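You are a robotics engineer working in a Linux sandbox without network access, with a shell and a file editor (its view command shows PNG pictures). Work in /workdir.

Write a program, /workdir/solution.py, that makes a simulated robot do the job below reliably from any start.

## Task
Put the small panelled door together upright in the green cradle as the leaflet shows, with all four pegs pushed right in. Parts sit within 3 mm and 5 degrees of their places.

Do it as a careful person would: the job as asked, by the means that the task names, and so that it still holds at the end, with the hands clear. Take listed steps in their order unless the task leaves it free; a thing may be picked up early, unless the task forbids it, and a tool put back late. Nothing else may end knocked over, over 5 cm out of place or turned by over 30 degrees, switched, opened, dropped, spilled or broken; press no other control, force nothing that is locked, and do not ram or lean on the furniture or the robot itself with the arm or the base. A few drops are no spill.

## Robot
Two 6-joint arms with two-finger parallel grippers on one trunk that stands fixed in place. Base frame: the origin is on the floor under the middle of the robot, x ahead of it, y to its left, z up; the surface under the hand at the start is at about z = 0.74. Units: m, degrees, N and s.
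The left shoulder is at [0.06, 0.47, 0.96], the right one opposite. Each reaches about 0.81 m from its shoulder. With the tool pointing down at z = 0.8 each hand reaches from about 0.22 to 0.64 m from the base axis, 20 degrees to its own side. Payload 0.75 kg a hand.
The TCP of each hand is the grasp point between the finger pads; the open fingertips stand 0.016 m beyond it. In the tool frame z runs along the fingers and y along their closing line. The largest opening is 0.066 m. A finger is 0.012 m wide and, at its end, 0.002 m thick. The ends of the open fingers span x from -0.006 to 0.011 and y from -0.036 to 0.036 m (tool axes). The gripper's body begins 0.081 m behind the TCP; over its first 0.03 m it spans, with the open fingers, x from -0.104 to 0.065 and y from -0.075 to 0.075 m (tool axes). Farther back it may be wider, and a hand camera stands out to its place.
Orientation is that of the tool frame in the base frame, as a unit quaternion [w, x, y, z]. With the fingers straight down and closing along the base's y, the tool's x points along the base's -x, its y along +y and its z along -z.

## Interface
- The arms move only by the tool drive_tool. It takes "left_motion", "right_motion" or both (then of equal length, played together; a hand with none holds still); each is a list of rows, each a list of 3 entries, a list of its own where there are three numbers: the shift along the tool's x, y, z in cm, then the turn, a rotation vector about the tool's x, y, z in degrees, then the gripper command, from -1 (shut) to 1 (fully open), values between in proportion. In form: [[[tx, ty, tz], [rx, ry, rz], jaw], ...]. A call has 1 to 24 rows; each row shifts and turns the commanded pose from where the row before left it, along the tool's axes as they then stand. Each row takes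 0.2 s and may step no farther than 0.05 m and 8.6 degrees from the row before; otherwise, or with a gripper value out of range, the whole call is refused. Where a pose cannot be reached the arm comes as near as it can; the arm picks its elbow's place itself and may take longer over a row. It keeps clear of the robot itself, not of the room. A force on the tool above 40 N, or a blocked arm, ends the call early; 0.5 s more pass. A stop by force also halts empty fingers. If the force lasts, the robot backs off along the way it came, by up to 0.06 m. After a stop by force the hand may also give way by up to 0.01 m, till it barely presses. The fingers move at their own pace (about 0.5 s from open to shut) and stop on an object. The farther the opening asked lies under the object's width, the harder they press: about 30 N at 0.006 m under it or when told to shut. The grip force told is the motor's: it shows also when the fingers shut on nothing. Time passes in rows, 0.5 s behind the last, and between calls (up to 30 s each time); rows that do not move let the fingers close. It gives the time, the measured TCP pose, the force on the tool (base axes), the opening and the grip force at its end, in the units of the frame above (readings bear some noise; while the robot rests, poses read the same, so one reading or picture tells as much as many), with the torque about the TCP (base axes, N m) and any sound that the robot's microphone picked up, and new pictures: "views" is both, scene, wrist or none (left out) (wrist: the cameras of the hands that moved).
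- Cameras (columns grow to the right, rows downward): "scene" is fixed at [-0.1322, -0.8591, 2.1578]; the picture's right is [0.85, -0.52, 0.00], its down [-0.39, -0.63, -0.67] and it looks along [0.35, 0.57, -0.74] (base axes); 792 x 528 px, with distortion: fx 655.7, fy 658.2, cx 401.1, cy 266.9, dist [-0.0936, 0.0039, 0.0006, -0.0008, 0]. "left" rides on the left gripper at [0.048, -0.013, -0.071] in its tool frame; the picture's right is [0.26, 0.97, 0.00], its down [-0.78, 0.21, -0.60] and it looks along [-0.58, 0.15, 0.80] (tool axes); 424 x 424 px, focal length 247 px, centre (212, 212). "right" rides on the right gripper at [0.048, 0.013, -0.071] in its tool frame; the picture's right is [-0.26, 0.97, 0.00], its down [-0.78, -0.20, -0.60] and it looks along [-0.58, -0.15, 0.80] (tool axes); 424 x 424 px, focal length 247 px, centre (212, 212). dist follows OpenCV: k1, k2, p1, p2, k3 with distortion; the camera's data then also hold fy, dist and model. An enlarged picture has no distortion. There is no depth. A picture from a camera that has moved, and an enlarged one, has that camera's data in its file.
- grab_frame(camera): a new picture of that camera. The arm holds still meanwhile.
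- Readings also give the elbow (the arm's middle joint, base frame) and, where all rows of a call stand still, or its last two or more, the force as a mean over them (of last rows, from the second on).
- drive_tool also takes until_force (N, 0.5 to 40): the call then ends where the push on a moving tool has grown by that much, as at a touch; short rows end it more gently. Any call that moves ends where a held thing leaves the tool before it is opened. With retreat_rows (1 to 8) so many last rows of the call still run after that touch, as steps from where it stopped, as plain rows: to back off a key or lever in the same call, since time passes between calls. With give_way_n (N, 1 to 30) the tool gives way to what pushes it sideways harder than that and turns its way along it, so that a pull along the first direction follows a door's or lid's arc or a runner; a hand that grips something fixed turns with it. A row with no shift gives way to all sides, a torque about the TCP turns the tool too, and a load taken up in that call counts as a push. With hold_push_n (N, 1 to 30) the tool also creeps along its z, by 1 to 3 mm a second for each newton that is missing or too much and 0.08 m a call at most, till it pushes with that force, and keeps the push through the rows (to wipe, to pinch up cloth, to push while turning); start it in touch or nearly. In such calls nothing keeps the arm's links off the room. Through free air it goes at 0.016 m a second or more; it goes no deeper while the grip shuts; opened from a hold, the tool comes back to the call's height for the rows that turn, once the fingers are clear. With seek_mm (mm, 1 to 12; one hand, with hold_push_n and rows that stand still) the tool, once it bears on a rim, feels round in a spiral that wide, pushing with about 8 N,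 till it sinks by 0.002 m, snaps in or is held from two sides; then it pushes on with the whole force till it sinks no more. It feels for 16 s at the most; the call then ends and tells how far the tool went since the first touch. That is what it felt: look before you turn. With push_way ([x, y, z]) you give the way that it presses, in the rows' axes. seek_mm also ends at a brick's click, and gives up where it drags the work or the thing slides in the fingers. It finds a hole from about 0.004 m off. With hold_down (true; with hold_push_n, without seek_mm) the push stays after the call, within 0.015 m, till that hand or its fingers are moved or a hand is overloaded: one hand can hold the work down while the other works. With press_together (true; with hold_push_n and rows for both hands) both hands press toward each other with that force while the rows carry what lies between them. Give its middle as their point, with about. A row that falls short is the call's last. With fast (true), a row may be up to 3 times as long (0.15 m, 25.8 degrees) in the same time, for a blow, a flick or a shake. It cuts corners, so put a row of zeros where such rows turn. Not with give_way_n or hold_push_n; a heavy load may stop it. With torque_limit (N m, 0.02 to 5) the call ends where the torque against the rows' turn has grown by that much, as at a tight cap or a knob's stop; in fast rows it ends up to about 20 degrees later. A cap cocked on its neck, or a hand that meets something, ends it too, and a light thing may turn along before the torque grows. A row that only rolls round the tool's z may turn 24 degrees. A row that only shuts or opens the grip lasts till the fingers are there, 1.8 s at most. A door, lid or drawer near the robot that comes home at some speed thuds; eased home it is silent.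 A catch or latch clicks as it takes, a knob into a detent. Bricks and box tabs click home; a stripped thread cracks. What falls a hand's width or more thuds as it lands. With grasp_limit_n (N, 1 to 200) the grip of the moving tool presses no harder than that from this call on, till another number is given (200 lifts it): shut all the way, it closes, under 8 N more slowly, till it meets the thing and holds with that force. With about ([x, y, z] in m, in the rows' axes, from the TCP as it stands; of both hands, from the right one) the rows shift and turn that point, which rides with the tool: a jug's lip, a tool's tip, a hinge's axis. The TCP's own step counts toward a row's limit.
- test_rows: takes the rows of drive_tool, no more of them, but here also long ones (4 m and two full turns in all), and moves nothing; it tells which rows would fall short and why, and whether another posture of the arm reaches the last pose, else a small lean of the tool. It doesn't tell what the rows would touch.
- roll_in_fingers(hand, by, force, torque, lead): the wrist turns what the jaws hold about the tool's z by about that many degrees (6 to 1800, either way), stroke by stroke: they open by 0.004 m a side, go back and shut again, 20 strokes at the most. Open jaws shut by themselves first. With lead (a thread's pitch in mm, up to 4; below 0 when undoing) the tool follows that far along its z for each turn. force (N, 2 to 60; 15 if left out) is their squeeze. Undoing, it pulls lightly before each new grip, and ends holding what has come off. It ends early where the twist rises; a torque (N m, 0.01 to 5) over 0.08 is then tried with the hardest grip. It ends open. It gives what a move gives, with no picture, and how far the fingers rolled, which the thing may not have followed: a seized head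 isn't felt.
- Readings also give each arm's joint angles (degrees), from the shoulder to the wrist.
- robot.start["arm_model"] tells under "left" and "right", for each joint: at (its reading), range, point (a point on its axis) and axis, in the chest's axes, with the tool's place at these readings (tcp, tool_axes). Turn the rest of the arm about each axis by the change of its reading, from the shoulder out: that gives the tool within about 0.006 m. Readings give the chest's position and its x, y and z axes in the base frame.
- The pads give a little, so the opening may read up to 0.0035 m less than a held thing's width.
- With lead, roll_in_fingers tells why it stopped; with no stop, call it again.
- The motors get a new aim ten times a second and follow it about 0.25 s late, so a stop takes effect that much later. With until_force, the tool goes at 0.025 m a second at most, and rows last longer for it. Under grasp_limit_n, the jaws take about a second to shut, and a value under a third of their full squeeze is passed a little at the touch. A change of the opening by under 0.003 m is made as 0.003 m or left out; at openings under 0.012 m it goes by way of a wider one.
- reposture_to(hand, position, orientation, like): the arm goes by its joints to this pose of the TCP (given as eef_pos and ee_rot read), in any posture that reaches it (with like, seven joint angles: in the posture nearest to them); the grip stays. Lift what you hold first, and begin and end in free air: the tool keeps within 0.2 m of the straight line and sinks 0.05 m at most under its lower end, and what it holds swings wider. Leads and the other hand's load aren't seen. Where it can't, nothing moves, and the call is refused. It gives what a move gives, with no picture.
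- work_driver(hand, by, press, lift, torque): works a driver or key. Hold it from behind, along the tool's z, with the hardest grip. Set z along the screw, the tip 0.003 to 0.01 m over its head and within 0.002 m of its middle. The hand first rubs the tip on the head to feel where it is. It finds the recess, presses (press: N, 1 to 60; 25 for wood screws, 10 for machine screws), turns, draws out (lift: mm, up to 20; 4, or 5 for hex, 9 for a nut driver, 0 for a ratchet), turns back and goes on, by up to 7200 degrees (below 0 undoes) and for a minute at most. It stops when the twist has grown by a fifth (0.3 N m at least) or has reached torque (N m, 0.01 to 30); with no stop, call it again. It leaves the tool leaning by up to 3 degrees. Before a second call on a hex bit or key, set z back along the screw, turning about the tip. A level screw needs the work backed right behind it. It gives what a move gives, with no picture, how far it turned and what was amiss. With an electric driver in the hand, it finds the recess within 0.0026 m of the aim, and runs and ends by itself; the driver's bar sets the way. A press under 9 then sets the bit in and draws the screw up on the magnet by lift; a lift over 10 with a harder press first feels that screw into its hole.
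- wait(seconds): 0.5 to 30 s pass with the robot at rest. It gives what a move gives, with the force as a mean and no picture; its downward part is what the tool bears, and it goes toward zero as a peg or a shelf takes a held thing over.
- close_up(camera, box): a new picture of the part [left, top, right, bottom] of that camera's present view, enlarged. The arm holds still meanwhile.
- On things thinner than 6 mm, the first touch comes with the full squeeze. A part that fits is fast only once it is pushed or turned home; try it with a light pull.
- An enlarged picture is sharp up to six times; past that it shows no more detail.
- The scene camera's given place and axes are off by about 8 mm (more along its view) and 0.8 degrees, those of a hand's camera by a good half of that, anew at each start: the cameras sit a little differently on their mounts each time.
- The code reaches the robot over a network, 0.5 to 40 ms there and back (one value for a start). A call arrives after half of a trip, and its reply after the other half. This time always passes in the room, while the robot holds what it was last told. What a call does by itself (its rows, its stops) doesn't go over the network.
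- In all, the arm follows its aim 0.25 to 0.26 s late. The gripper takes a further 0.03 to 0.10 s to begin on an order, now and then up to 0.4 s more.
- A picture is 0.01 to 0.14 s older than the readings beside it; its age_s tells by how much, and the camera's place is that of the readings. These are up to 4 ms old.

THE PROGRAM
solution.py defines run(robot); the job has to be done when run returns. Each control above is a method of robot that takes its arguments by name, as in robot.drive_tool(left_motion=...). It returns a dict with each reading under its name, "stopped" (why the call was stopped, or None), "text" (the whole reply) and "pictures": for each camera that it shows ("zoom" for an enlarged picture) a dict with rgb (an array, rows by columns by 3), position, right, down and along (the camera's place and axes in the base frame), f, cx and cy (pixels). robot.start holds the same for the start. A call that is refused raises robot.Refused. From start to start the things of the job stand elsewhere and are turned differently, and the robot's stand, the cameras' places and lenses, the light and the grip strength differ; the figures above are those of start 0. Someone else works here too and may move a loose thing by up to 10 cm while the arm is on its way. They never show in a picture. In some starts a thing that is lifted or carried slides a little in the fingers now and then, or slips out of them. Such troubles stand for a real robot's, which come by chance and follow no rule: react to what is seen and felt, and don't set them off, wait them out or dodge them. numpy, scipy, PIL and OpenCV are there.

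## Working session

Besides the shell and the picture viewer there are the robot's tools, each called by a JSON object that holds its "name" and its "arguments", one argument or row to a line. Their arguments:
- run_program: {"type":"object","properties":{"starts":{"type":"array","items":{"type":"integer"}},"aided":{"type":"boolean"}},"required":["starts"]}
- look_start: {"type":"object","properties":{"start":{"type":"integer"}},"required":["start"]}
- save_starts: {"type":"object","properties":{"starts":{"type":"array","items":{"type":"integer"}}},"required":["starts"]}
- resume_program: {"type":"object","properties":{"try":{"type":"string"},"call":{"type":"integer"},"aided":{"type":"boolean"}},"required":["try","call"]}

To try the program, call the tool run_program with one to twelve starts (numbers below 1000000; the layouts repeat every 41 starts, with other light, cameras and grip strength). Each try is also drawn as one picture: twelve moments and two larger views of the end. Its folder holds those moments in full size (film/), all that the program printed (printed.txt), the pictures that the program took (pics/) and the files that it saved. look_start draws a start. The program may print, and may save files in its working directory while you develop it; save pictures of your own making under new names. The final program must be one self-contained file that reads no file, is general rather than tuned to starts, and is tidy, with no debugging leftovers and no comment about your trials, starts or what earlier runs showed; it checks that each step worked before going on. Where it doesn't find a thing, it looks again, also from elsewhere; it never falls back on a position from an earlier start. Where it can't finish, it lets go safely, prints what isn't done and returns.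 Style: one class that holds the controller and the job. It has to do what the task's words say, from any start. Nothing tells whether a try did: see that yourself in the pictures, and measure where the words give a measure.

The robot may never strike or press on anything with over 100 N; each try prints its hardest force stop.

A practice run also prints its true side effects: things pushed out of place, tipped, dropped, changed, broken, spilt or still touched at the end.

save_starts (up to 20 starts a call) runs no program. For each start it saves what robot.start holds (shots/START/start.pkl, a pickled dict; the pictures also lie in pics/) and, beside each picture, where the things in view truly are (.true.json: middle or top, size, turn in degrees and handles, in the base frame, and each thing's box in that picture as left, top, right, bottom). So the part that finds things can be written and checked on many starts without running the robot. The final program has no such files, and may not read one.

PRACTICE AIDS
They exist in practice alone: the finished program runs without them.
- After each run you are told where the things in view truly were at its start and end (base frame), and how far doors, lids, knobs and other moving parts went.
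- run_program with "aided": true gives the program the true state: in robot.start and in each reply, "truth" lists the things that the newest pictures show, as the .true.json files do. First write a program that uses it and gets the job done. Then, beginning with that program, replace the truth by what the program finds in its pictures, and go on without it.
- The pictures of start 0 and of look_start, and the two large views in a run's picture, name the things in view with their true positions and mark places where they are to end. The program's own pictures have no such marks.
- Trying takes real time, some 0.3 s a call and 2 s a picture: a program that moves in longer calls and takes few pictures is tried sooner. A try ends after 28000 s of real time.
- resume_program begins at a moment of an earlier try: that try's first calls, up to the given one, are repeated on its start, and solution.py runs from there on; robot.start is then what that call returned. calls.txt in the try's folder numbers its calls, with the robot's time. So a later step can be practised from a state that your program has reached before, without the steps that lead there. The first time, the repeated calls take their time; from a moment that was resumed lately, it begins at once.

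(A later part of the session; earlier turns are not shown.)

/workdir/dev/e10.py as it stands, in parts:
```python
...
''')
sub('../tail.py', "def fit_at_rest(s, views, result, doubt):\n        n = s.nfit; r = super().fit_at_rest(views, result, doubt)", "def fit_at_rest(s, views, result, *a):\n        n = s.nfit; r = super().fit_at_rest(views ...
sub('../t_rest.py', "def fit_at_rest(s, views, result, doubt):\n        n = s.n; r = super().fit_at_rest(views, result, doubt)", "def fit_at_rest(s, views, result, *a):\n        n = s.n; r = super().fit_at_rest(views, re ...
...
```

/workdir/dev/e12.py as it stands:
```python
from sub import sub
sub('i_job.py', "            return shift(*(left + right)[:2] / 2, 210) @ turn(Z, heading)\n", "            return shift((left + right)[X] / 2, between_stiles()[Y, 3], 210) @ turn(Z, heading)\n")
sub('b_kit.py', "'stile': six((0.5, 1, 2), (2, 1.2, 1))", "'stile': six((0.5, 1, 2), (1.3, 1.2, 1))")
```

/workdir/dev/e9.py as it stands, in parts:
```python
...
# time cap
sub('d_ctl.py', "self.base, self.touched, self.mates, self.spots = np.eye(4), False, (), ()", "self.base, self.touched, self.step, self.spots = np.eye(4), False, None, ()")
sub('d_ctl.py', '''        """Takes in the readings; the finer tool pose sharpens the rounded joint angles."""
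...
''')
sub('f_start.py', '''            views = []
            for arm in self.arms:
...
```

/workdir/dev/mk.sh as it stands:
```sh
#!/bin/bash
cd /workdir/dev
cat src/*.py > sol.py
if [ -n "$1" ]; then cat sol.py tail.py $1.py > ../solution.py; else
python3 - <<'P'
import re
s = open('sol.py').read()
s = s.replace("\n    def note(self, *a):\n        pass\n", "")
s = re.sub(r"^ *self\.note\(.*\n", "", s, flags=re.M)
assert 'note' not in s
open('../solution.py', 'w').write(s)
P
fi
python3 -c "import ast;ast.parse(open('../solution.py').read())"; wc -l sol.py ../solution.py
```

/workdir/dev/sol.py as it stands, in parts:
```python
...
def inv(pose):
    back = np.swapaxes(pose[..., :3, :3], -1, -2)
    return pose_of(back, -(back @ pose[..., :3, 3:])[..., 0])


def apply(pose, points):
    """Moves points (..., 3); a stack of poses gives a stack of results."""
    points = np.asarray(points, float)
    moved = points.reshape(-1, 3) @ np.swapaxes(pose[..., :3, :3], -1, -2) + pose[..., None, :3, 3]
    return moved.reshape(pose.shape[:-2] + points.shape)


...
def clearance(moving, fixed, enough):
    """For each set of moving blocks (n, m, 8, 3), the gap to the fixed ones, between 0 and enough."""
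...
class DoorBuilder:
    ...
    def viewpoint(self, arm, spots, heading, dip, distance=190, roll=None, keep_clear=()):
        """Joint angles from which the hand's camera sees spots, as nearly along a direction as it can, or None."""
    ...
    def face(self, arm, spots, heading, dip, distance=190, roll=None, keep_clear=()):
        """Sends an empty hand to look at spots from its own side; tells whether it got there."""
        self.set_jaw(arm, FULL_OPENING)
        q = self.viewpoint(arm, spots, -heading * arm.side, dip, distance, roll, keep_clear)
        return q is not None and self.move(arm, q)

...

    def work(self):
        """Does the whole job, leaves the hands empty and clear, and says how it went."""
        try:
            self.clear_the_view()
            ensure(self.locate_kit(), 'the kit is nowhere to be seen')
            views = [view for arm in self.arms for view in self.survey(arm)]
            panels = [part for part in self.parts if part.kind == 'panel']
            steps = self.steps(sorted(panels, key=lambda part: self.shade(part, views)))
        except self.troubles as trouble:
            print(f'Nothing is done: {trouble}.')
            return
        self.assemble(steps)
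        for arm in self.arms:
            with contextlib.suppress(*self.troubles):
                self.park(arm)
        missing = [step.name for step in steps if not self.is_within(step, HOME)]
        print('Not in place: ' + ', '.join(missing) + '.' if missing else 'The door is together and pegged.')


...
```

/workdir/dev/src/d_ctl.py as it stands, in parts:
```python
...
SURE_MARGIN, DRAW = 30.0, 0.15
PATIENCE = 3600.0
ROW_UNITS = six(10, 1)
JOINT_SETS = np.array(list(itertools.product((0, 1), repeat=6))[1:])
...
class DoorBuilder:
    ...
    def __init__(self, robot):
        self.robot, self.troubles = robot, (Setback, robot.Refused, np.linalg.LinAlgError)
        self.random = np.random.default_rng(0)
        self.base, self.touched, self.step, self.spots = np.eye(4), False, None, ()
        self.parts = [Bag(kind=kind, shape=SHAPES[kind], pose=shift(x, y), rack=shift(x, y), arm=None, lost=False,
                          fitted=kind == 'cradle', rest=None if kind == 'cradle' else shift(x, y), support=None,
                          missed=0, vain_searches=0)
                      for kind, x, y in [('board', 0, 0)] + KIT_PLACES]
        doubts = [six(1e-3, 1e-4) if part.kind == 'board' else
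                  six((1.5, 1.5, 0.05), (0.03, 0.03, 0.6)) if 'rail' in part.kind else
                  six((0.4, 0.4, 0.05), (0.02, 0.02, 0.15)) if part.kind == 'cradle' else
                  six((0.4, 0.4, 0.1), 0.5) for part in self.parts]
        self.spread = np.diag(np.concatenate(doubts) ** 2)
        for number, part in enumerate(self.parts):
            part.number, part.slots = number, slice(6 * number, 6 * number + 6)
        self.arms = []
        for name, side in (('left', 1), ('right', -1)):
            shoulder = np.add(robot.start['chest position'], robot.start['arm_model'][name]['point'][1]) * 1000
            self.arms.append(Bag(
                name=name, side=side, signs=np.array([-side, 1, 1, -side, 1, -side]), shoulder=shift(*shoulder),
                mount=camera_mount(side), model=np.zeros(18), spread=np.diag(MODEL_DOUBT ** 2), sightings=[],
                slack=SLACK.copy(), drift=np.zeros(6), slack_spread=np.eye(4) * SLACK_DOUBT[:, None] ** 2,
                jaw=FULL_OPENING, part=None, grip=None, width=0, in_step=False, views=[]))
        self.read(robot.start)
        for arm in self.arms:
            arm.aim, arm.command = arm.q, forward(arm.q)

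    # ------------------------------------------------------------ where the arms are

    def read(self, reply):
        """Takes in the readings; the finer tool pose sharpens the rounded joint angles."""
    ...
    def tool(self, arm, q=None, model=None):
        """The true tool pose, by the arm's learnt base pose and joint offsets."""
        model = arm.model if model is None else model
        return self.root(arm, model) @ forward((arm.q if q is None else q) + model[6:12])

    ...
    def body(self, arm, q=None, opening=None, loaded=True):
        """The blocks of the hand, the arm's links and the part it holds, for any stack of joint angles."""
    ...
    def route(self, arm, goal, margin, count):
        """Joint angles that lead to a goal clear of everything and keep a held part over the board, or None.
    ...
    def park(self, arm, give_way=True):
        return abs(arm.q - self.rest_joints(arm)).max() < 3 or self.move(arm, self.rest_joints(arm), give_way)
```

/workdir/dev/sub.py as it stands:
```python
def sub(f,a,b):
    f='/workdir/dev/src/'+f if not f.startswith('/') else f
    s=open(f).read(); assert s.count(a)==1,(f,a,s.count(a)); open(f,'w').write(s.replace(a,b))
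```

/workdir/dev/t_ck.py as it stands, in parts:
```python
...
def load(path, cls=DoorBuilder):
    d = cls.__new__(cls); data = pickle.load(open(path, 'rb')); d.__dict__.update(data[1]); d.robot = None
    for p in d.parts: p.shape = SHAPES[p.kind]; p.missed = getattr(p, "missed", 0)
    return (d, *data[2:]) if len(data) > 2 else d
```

```bash
cd /workdir/dev; cat > e13.py <<'E'
from sub import sub
sub('i_job.py', '''        for arm in self.arms:
            with contextlib.suppress(*self.troubles):
                self.park(arm)
        missing''', '''        self.stand_back()
        missing''')
sub('i_job.py', '''    def work(self):
''', '''    def stand_back(self):
        """Takes the hands well clear of the door, one to either side, with their cameras on it."""
        for arm in self.arms:
            with contextlib.suppress(*self.troubles):
                if arm.part or not self.face(arm, (0, 0, 140), 55, 30, 430):
                    self.park(arm)

    def work(self):
''')
sub('d_ctl.py', "(Setback, robot.Refused, np.linalg.LinAlgError)", "(Setback, robot.Refused, ValueError)")
sub('d_ctl.py', "PATIENCE = 3600.0\n", "TIME_LIMIT = 3600.0\n")
sub('f_start.py', "PATIENCE", "TIME_LIMIT"); sub('i_job.py', "PATIENCE", "TIME_LIMIT"); sub('../tail.py', "PATIENCE", "TIME_LIMIT")
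E
python3 e13.py; cat src/*.py > sol.py; cat > t_back.py <<'E'
import glob
exec(open('/workdir/dev/t_ck.py').read())
for run in sorted(glob.glob('../runs/036_start*') + glob.glob('../runs/033_start*')):
    if not os.path.exists(run + '/ck_12.pk'): continue
    d = load(run + '/ck_12.pk'); out = []
    door = np.concatenate([apply(p.pose, p.shape.hull) for p in d.parts[1:]])
    for arm in d.arms:
        q = d.viewpoint(arm, (0, 0, 140), -55 * arm.side, 30, 430)
        if q is None: out.append(None); continue
        path = d.route(arm, q, 20, 150)
        arm.q = q; out.append((round(float(clearance(d.body(arm)[None], door, 400)[0])), (inv(d.base) @ d.tool(arm))[:3, 3].round(), None if path is None else len(path)))
    print(run[-11:], *out)
E
python3 t_back.py
```

```text
033_start56 (163, array([ 310.,  229., 1114.]), 1) (129, array([ 367., -161., 1106.]), 1)
033_start57 (149, array([ 358.,  171., 1105.]), 1) (133, array([ 368., -240., 1072.]), 1)
033_start59 (151, array([ 372.,  219., 1083.]), 1) (132, array([ 404., -181., 1077.]), 1)
033_start60 (177, array([ 298.,  196., 1034.]), 1) (165, array([ 335., -208., 1076.]), 1)
033_start82 (175, array([ 342.,  220., 1063.]), 1) (132, array([ 390., -206., 1091.]), 1)
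033_start83 (175, array([ 335.,  221., 1061.]), 1) (120, array([ 395., -165., 1092.]), 1)
033_start92 (173, array([ 379.,  256., 1027.]), 1) (136, array([ 424., -151., 1073.]), 1)
36_start100 (173, array([ 348.,  206., 1064.]), 1) (134, array([ 390., -206., 1082.]), 1)
36_start101 (161, array([ 353.,  228., 1074.]), 1) (130, array([ 403., -149., 1108.]), 1)
036_start84 (149, array([ 375.,  229., 1061.]), 1) (145, array([ 379., -170., 1086.]), 1)
036_start87 (159, array([ 321.,  249., 1078.]), 1) (126, array([ 347., -154., 1080.]), 1)
036_start95 (130, array([ 380.,  224., 1071.]), 2) (122, array([ 411., -217., 1077.]), 1)
036_start96 (167, array([ 300.,  216., 1096.]), 1) (127, array([ 352., -194., 1071.]), 1)
036_start98 (170, array([ 332.,  205., 1076.]), 1) (124, array([ 391., -190., 1080.]), 1)
036_start99 (169, array([ 405.,  269., 1080.]), 1) (123, array([ 469., -144., 1079.]), 1)
```

```bash
cd /workdir/dev; ./mk.sh; awk 'length>120' ../solution.py | wc -l; python3 -m pyflakes ../solution.py 2>&1 | head; grep -n "open(\|pickle\|truth" ../solution.py; cp ../solution.py final_a.py
```

```text
  2128 sol.py
  2113 ../solution.py
  4241 total
0
python3.13: No module named pyflakes
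```

{"name": "run_program", "arguments": {
  "starts": [20,21,22,23,24,25,26,27]
}}

```text
start 20: the program ran to its end; ended at 1869 s after 871 calls; force stops 0; side effects: none; picture: runs/037_start20/film.png
truly, at the start (base frame, m): wide bottom rail middle [0.42, 0.07, 0.781], turned -90.0 degrees; narrow top rail middle [0.355, 0.07, 0.777], turned -90.0 degrees; oak stile middle [0.56, 0.42, 0.864], turned -90.0 degrees; oak stile middle [0.56, 0.345, 0.864], turned -90.0 degrees; oak muntin middle [0.56, 0.275, 0.832], turned -90.0 degrees; walnut panel middle [0.49, -0.155, 0.833], turned -90.0 degrees; maple panel middle [0.49, -0.245, 0.833], turned -90.0 degrees; maple panel middle [0.57, -0.155, 0.833], turned -90.0 degrees; walnut panel middle [0.57, -0.245, 0.833], turned -90.0 degrees; walnut peg middle [0.43, 0.405, 0.775], turned -90.0 degrees; walnut peg middle [0.43, 0.355, 0.775], turned -90.0 degrees; walnut peg middle [0.43, 0.305, 0.775], turned -90.0 degrees; walnut peg middle [0.43, 0.255, 0.775], turned -90.0 degrees; panelled door kit board middle [0.47, 0.07, 0.767], turned -90.0 degrees; door cradle middle [0.52, 0.07, 0.797], turned -90.0 degrees
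truly, at the end (base frame, m): wide bottom rail middle [0.521, 0.07, 0.817], turned -90.0 degrees; narrow top rail middle [0.52, 0.07, 0.987], turned -90.0 degrees; oak stile middle [0.521, -0.038, 0.9], turned 90.0 degrees; oak stile middle [0.52, 0.177, 0.9], turned -90.0 degrees; oak muntin middle [0.521, 0.069, 0.904], turned -90.0 degrees; walnut panel middle [0.521, -0.006, 0.904], turned -90.0 degrees; maple panel middle [0.521, 0.04, 0.904], turned -90.0 degrees; maple panel middle [0.521, 0.099, 0.904], turned 90.0 degrees; walnut panel middle [0.521, 0.145, 0.904], turned -90.0 degrees; walnut peg middle [0.513, 0.177, 0.987], turned 86.0 degrees; walnut peg middle [0.514, -0.038, 0.987], turned -73.0 degrees; walnut peg middle [0.513, 0.177, 0.817], turned -83.0 degrees; walnut peg middle [0.513, -0.038, 0.817], turned 92.0 degrees; door cradle middle [0.521, 0.07, 0.797], turned -90.0 degrees; panelled door kit board middle [0.47, 0.07, 0.767], turned -90.0 degrees
right upper peg: the peg pushes the door aside
right upper peg: the fingers missed the peg
right upper peg: no hand can get a grip on the peg
right upper peg: the peg lies badly for fitting
right upper peg: the peg lies badly for fitting
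right upper peg: the peg lies badly for fitting
The door is together and pegged.

start 21: the program ran to its end; ended at 1725 s after 832 calls; force stops 0; side effects: none; picture: runs/037_start21/film.png
truly, at the start (base frame, m): wide bottom rail middle [0.42, 0.02, 0.781], turned -90.0 degrees; narrow top rail middle [0.355, 0.02, 0.777], turned -90.0 degrees; oak stile middle [0.56, 0.37, 0.864], turned -90.0 degrees; oak stile middle [0.56, 0.295, 0.864], turned -90.0 degrees; oak muntin middle [0.56, 0.225, 0.832], turned -90.0 degrees; walnut panel middle [0.49, -0.205, 0.833], turned -90.0 degrees; maple panel middle [0.49, -0.295, 0.833], turned -90.0 degrees; maple panel middle [0.57, -0.205, 0.833], turned -90.0 degrees; walnut panel middle [0.57, -0.295, 0.833], turned -90.0 degrees; walnut peg middle [0.43, 0.355, 0.775], turned -90.0 degrees; walnut peg middle [0.43, 0.305, 0.775], turned -90.0 degrees; walnut peg middle [0.43, 0.255, 0.775], turned -90.0 degrees; walnut peg middle [0.43, 0.205, 0.775], turned -90.0 degrees; door cradle middle [0.52, 0.02, 0.797], turned -90.0 degrees; panelled door kit board middle [0.47, 0.02, 0.767], turned -90.0 degrees
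truly, at the end (base frame, m): wide bottom rail middle [0.521, 0.019, 0.817], turned -90.0 degrees; narrow top rail middle [0.521, 0.019, 0.987], turned -90.0 degrees; oak stile middle [0.52, -0.088, 0.9], turned 90.0 degrees; oak stile middle [0.521, 0.126, 0.9], turned -90.0 degrees; oak muntin middle [0.521, 0.019, 0.904], turned -91.0 degrees; walnut panel middle [0.521, -0.056, 0.904], turned -90.0 degrees; maple panel middle [0.521, -0.01, 0.904], turned -90.0 degrees; maple panel middle [0.521, 0.048, 0.904], turned -90.0 degrees; walnut panel middle [0.521, 0.095, 0.904], turned 90.0 degrees; walnut peg middle [0.514, 0.126, 0.987], turned -85.0 degrees; walnut peg middle [0.513, -0.088, 0.987], turned -85.0 degrees; walnut peg middle [0.514, 0.126, 0.817], turned -88.0 degrees; walnut peg middle [0.513, -0.088, 0.817], turned -89.0 degrees; door cradle middle [0.521, 0.019, 0.797], turned -90.0 degrees; panelled door kit board middle [0.47, 0.02, 0.767], turned -90.0 degrees
left stile: the stile slid in the fingers
left lower peg: the peg did not settle in its place
left dark panel: the panel slipped out of the fingers
left light panel: the panel slid in the fingers
The door is together and pegged.

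start 22: the program ran to its end; ended at 1511 s after 743 calls; force stops 0; side effects: none; picture: runs/037_start22/film.png
truly, at the start (base frame, m): wide bottom rail middle [0.42, 0.02, 0.781], turned -90.0 degrees; narrow top rail middle [0.355, 0.02, 0.777], turned -90.0 degrees; oak stile middle [0.56, 0.37, 0.864], turned -90.0 degrees; oak stile middle [0.56, 0.295, 0.864], turned -90.0 degrees; oak muntin middle [0.56, 0.225, 0.832], turned -90.0 degrees; walnut panel middle [0.49, -0.205, 0.833], turned -90.0 degrees; maple panel middle [0.49, -0.295, 0.833], turned -90.0 degrees; maple panel middle [0.57, -0.205, 0.833], turned -90.0 degrees; walnut panel middle [0.57, -0.295, 0.833], turned -90.0 degrees; walnut peg middle [0.43, 0.355, 0.775], turned -90.0 degrees; walnut peg middle [0.43, 0.305, 0.775], turned -90.0 degrees; walnut peg middle [0.43, 0.255, 0.775], turned -90.0 degrees; walnut peg middle [0.43, 0.205, 0.775], turned -90.0 degrees; panelled door kit board middle [0.47, 0.02, 0.767], turned -90.0 degrees; door cradle middle [0.52, 0.02, 0.797], turned -90.0 degrees
truly, at the end (base frame, m): wide bottom rail middle [0.521, 0.019, 0.817], turned -90.0 degrees; narrow top rail middle [0.521, 0.019, 0.987], turned -90.0 degrees; oak stile middle [0.521, -0.088, 0.9], turned 90.0 degrees; oak stile middle [0.521, 0.126, 0.9], turned -90.0 degrees; oak muntin middle [0.521, 0.019, 0.904], turned -89.0 degrees; walnut panel middle [0.521, -0.056, 0.904], turned -90.0 degrees; maple panel middle [0.521, -0.011, 0.904], turned -90.0 degrees; maple panel middle [0.521, 0.049, 0.904], turned -90.0 degrees; walnut panel middle [0.521, 0.094, 0.904], turned -90.0 degrees; walnut peg middle [0.514, 0.126, 0.987], turned 83.0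 degrees; walnut peg middle [0.513, -0.088, 0.987], turned -85.0 degrees; walnut peg middle [0.513, 0.126, 0.817], turned -88.0 degrees; walnut peg middle [0.513, -0.088, 0.817], turned 97.0 degrees; door cradle middle [0.521, 0.019, 0.797], turned -90.0 degrees; panelled door kit board middle [0.47, 0.02, 0.767], turned -90.0 degrees
right dark panel: the panel slid in the fingers
The door is together and pegged.

start 23: the program ran to its end; ended at 1417 s after 683 calls; force stops 0; side effects: none; picture: runs/037_start23/film.png
truly, at the start (base frame, m): wide bottom rail middle [0.42, 0.02, 0.781], turned -90.0 degrees; narrow top rail middle [0.355, 0.02, 0.777], turned -90.0 degrees; oak stile middle [0.56, 0.37, 0.864], turned -90.0 degrees; oak stile middle [0.56, 0.295, 0.864], turned -90.0 degrees; oak muntin middle [0.56, 0.225, 0.832], turned -90.0 degrees; walnut panel middle [0.49, -0.205, 0.833], turned -90.0 degrees; maple panel middle [0.49, -0.295, 0.833], turned -90.0 degrees; maple panel middle [0.57, -0.205, 0.833], turned -90.0 degrees; walnut panel middle [0.57, -0.295, 0.833], turned -90.0 degrees; walnut peg middle [0.43, 0.355, 0.775], turned -90.0 degrees; walnut peg middle [0.43, 0.305, 0.775], turned -90.0 degrees; walnut peg middle [0.43, 0.255, 0.775], turned -90.0 degrees; walnut peg middle [0.43, 0.205, 0.775], turned -90.0 degrees; door cradle middle [0.52, 0.02, 0.797], turned -90.0 degrees; panelled door kit board middle [0.47, 0.02, 0.767], turned -90.0 degrees
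truly, at the end (base frame, m): wide bottom rail middle [0.52, 0.02, 0.817], turned -90.0 degrees; narrow top rail middle [0.52, 0.02, 0.987], turned -90.0 degrees; oak stile middle [0.52, -0.087, 0.9], turned 90.0 degrees; oak stile middle [0.52, 0.127, 0.9], turned -90.0 degrees; oak muntin middle [0.52, 0.02, 0.904], turned -90.0 degrees; walnut panel middle [0.52, -0.055, 0.904], turned -90.0 degrees; maple panel middle [0.52, -0.009, 0.904], turned -90.0 degrees; maple panel middle [0.52, 0.05, 0.904], turned -90.0 degrees; walnut panel middle [0.52, 0.095, 0.904], turned -90.0 degrees; walnut peg middle [0.513, 0.127, 0.987], turned 64.0 degrees; walnut peg middle [0.513, -0.087, 0.987], turned -57.0 degrees; walnut peg middle [0.513, 0.127, 0.817], turned -86.0 degrees; walnut peg middle [0.513, -0.087, 0.817], turned 92.0 degrees; door cradle middle [0.52, 0.02, 0.797], turned -90.0 degrees; panelled door kit board middle [0.47, 0.02, 0.767], turned -90.0 degrees
left stile: the stile slid in the fingers
top rail: the top rail slid in the fingers
The door is together and pegged.

start 24: the program ran to its end; ended at 1481 s after 708 calls; force stops 0; side effects: none; picture: runs/037_start24/film.png
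truly, at the start (base frame, m): wide bottom rail middle [0.42, 0.02, 0.781], turned -90.0 degrees; narrow top rail middle [0.355, 0.02, 0.777], turned -90.0 degrees; oak stile middle [0.56, 0.37, 0.864], turned -90.0 degrees; oak stile middle [0.56, 0.295, 0.864], turned -90.0 degrees; oak muntin middle [0.56, 0.225, 0.832], turned -90.0 degrees; walnut panel middle [0.49, -0.205, 0.833], turned -90.0 degrees; maple panel middle [0.49, -0.295, 0.833], turned -90.0 degrees; maple panel middle [0.57, -0.205, 0.833], turned -90.0 degrees; walnut panel middle [0.57, -0.295, 0.833], turned -90.0 degrees; walnut peg middle [0.43, 0.355, 0.775], turned -90.0 degrees; walnut peg middle [0.43, 0.305, 0.775], turned -90.0 degrees; walnut peg middle [0.43, 0.255, 0.775], turned -90.0 degrees; walnut peg middle [0.43, 0.205, 0.775], turned -90.0 degrees; door cradle middle [0.52, 0.02, 0.797], turned -90.0 degrees; panelled door kit board middle [0.47, 0.02, 0.767], turned -90.0 degrees
truly, at the end (base frame, m): wide bottom rail middle [0.521, 0.019, 0.817], turned -90.0 degrees; narrow top rail middle [0.52, 0.019, 0.987], turned -90.0 degrees; oak stile middle [0.52, -0.088, 0.9], turned 90.0 degrees; oak stile middle [0.52, 0.126, 0.9], turned -90.0 degrees; oak muntin middle [0.521, 0.019, 0.904], turned -90.0 degrees; walnut panel middle [0.52, -0.056, 0.904], turned -90.0 degrees; maple panel middle [0.521, -0.011, 0.904], turned -90.0 degrees; maple panel middle [0.52, 0.049, 0.904], turned -90.0 degrees; walnut panel middle [0.521, 0.095, 0.904], turned -90.0 degrees; walnut peg middle [0.513, 0.126, 0.987], turned 73.0 degrees; walnut peg middle [0.513, -0.088, 0.987], turned 71.0 degrees; walnut peg middle [0.513, 0.126, 0.817], turned 106.0 degrees; walnut peg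 middle [0.513, -0.088, 0.817], turned 90.0 degrees; door cradle middle [0.52, 0.02, 0.797], turned -90.0 degrees; panelled door kit board middle [0.47, 0.02, 0.767], turned -90.0 degrees
right dark panel: there is no way to the panel
The door is together and pegged.

start 25: the program ran to its end; ended at 1893 s after 883 calls; force stops 0; side effects: none; picture: runs/037_start25/film.png
truly, at the start (base frame, m): wide bottom rail middle [0.42, 0.02, 0.781], turned -90.0 degrees; narrow top rail middle [0.355, 0.02, 0.777], turned -90.0 degrees; oak stile middle [0.56, 0.37, 0.864], turned -90.0 degrees; oak stile middle [0.56, 0.295, 0.864], turned -90.0 degrees; oak muntin middle [0.56, 0.225, 0.832], turned -90.0 degrees; walnut panel middle [0.49, -0.205, 0.833], turned -90.0 degrees; maple panel middle [0.49, -0.295, 0.833], turned -90.0 degrees; maple panel middle [0.57, -0.205, 0.833], turned -90.0 degrees; walnut panel middle [0.57, -0.295, 0.833], turned -90.0 degrees; walnut peg middle [0.43, 0.355, 0.775], turned -90.0 degrees; walnut peg middle [0.43, 0.305, 0.775], turned -90.0 degrees; walnut peg middle [0.43, 0.255, 0.775], turned -90.0 degrees; walnut peg middle [0.43, 0.205, 0.775], turned -90.0 degrees; panelled door kit board middle [0.47, 0.02, 0.767], turned -90.0 degrees; door cradle middle [0.52, 0.02, 0.797], turned -90.0 degrees
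truly, at the end (base frame, m): wide bottom rail middle [0.521, 0.02, 0.817], turned -90.0 degrees; narrow top rail middle [0.521, 0.02, 0.987], turned -90.0 degrees; oak stile middle [0.521, -0.087, 0.9], turned 90.0 degrees; oak stile middle [0.52, 0.127, 0.9], turned -90.0 degrees; oak muntin middle [0.521, 0.021, 0.904], turned -89.0 degrees; walnut panel middle [0.521, -0.055, 0.904], turned -90.0 degrees; maple panel middle [0.521, -0.009, 0.904], turned -90.0 degrees; maple panel middle [0.521, 0.05, 0.904], turned -90.0 degrees; walnut panel middle [0.521, 0.096, 0.904], turned -90.0 degrees; walnut peg middle [0.513, 0.128, 0.987], turned 73.0 degrees; walnut peg middle [0.514, -0.087, 0.987], turned 72.0 degrees; walnut peg middle [0.513, 0.127, 0.817], turned -94.0 degrees; walnut peg middle [0.513, -0.087, 0.817], turned -106.0 degrees; door cradle middle [0.521, 0.02, 0.797], turned -90.0 degrees; panelled door kit board middle [0.47, 0.02, 0.767], turned -90.0 degrees
bottom rail: the bottom rail slid in the fingers
left stile: the stile slid in the fingers
right lower peg: the peg slipped out of the fingers
right lower peg: the fingers missed the peg
right lower peg: the peg lies badly for fitting
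right lower peg: the peg is not to be seen in the hand
right lower peg: the peg did not settle in its place
right dark panel: the panel slid in the fingers
The door is together and pegged.

start 26: the program ran to its end; ended at 1590 s after 763 calls; force stops 0; side effects: none; picture: runs/037_start26/film.png
truly, at the start (base frame, m): wide bottom rail middle [0.42, 0.07, 0.781], turned -90.0 degrees; narrow top rail middle [0.355, 0.07, 0.777], turned -90.0 degrees; oak stile middle [0.56, 0.42, 0.864], turned -90.0 degrees; oak stile middle [0.56, 0.345, 0.864], turned -90.0 degrees; oak muntin middle [0.56, 0.275, 0.832], turned -90.0 degrees; walnut panel middle [0.49, -0.155, 0.833], turned -90.0 degrees; maple panel middle [0.49, -0.245, 0.833], turned -90.0 degrees; maple panel middle [0.57, -0.155, 0.833], turned -90.0 degrees; walnut panel middle [0.57, -0.245, 0.833], turned -90.0 degrees; walnut peg middle [0.43, 0.405, 0.775], turned -90.0 degrees; walnut peg middle [0.43, 0.355, 0.775], turned -90.0 degrees; walnut peg middle [0.43, 0.305, 0.775], turned -90.0 degrees; walnut peg middle [0.43, 0.255, 0.775], turned -90.0 degrees; oak drawer pull middle [0.405, -0.64, 0.754], turned 87.0 degrees; walnut candle block middle [0.485, -0.65, 0.754], turned 98.0 degrees; beech door wedge middle [0.57, -0.64, 0.754], turned 94.0 degrees
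truly, at the end (base frame, m): wide bottom rail middle [0.52, 0.069, 0.817], turned -90.0 degrees; narrow top rail middle [0.52, 0.069, 0.987], turned -90.0 degrees; oak stile middle [0.52, -0.038, 0.9], turned 90.0 degrees; oak stile middle [0.52, 0.176, 0.9], turned -90.0 degrees; oak muntin middle [0.52, 0.069, 0.904], turned -89.0 degrees; walnut panel middle [0.52, -0.006, 0.904], turned -90.0 degrees; maple panel middle [0.52, 0.039, 0.904], turned -90.0 degrees; maple panel middle [0.52, 0.098, 0.904], turned 90.0 degrees; walnut panel middle [0.52, 0.145, 0.904], turned -90.0 degrees; walnut peg middle [0.513, 0.176, 0.987], turned 88.0 degrees; walnut peg middle [0.513, -0.038, 0.987], turned -85.0 degrees; walnut peg middle [0.512, 0.176, 0.817], turned -86.0 degrees; walnut peg middle [0.512, -0.038, 0.817], turned 92.0 degrees; door cradle middle [0.52, 0.07, 0.797], turned -90.0 degrees; panelled door kit board middle [0.47, 0.07, 0.767], turned -90.0 degrees
right dark panel: the panel slid in the fingers
The door is together and pegged.

start 27: the program ran to its end; ended at 1770 s after 832 calls; force stops 0; side effects: none; picture: runs/037_start27/film.png
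truly, at the start (base frame, m): wide bottom rail middle [0.37, 0.12, 0.781], turned -90.0 degrees; narrow top rail middle [0.305, 0.12, 0.777], turned -90.0 degrees; oak stile middle [0.51, 0.47, 0.864], turned -90.0 degrees; oak stile middle [0.51, 0.395, 0.864], turned -90.0 degrees; oak muntin middle [0.51, 0.325, 0.832], turned -90.0 degrees; walnut panel middle [0.44, -0.105, 0.833], turned -90.0 degrees; maple panel middle [0.44, -0.195, 0.833], turned -90.0 degrees; maple panel middle [0.52, -0.105, 0.833], turned -90.0 degrees; walnut panel middle [0.52, -0.195, 0.833], turned -90.0 degrees; walnut peg middle [0.38, 0.455, 0.775], turned -90.0 degrees; walnut peg middle [0.38, 0.405, 0.775], turned -90.0 degrees; walnut peg middle [0.38, 0.355, 0.775], turned -90.0 degrees; walnut peg middle [0.38, 0.305, 0.775], turned -90.0 degrees; door cradle middle [0.47, 0.12, 0.797], turned -90.0 degrees; panelled door kit board middle [0.42, 0.12, 0.767], turned -90.0 degrees
truly, at the end (base frame, m): wide bottom rail middle [0.472, 0.119, 0.817], turned -90.0 degrees; narrow top rail middle [0.471, 0.119, 0.987], turned -90.0 degrees; oak stile middle [0.471, 0.011, 0.9], turned 90.0 degrees; oak stile middle [0.472, 0.226, 0.9], turned -90.0 degrees; oak muntin middle [0.472, 0.118, 0.904], turned -90.0 degrees; walnut panel middle [0.471, 0.044, 0.904], turned -90.0 degrees; maple panel middle [0.472, 0.089, 0.904], turned 90.0 degrees; maple panel middle [0.472, 0.148, 0.904], turned 90.0 degrees; walnut panel middle [0.472, 0.194, 0.904], turned -90.0 degrees; walnut peg middle [0.464, 0.226, 0.987], turned 87.0 degrees; walnut peg middle [0.465, 0.011, 0.987], turned -74.0 degrees; walnut peg middle [0.464, 0.226, 0.817], turned -85.0 degrees; walnut peg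 middle [0.464, 0.011, 0.817], turned -106.0 degrees; door cradle middle [0.472, 0.119, 0.797], turned -90.0 degrees; panelled door kit board middle [0.421, 0.12, 0.767], turned -90.0 degrees
left lower peg: the peg does not go into its joint
left lower peg: the peg did not settle in its place
The door is together and pegged.
```

```bash
cd /workdir; cmp solution.py dev/final_a.py && echo same; wc -l solution.py; ls
```

```text
same
2113 solution.py
dev
lay.py
m.png
m1.png
pics
runs
shots
solution.py
start0
```

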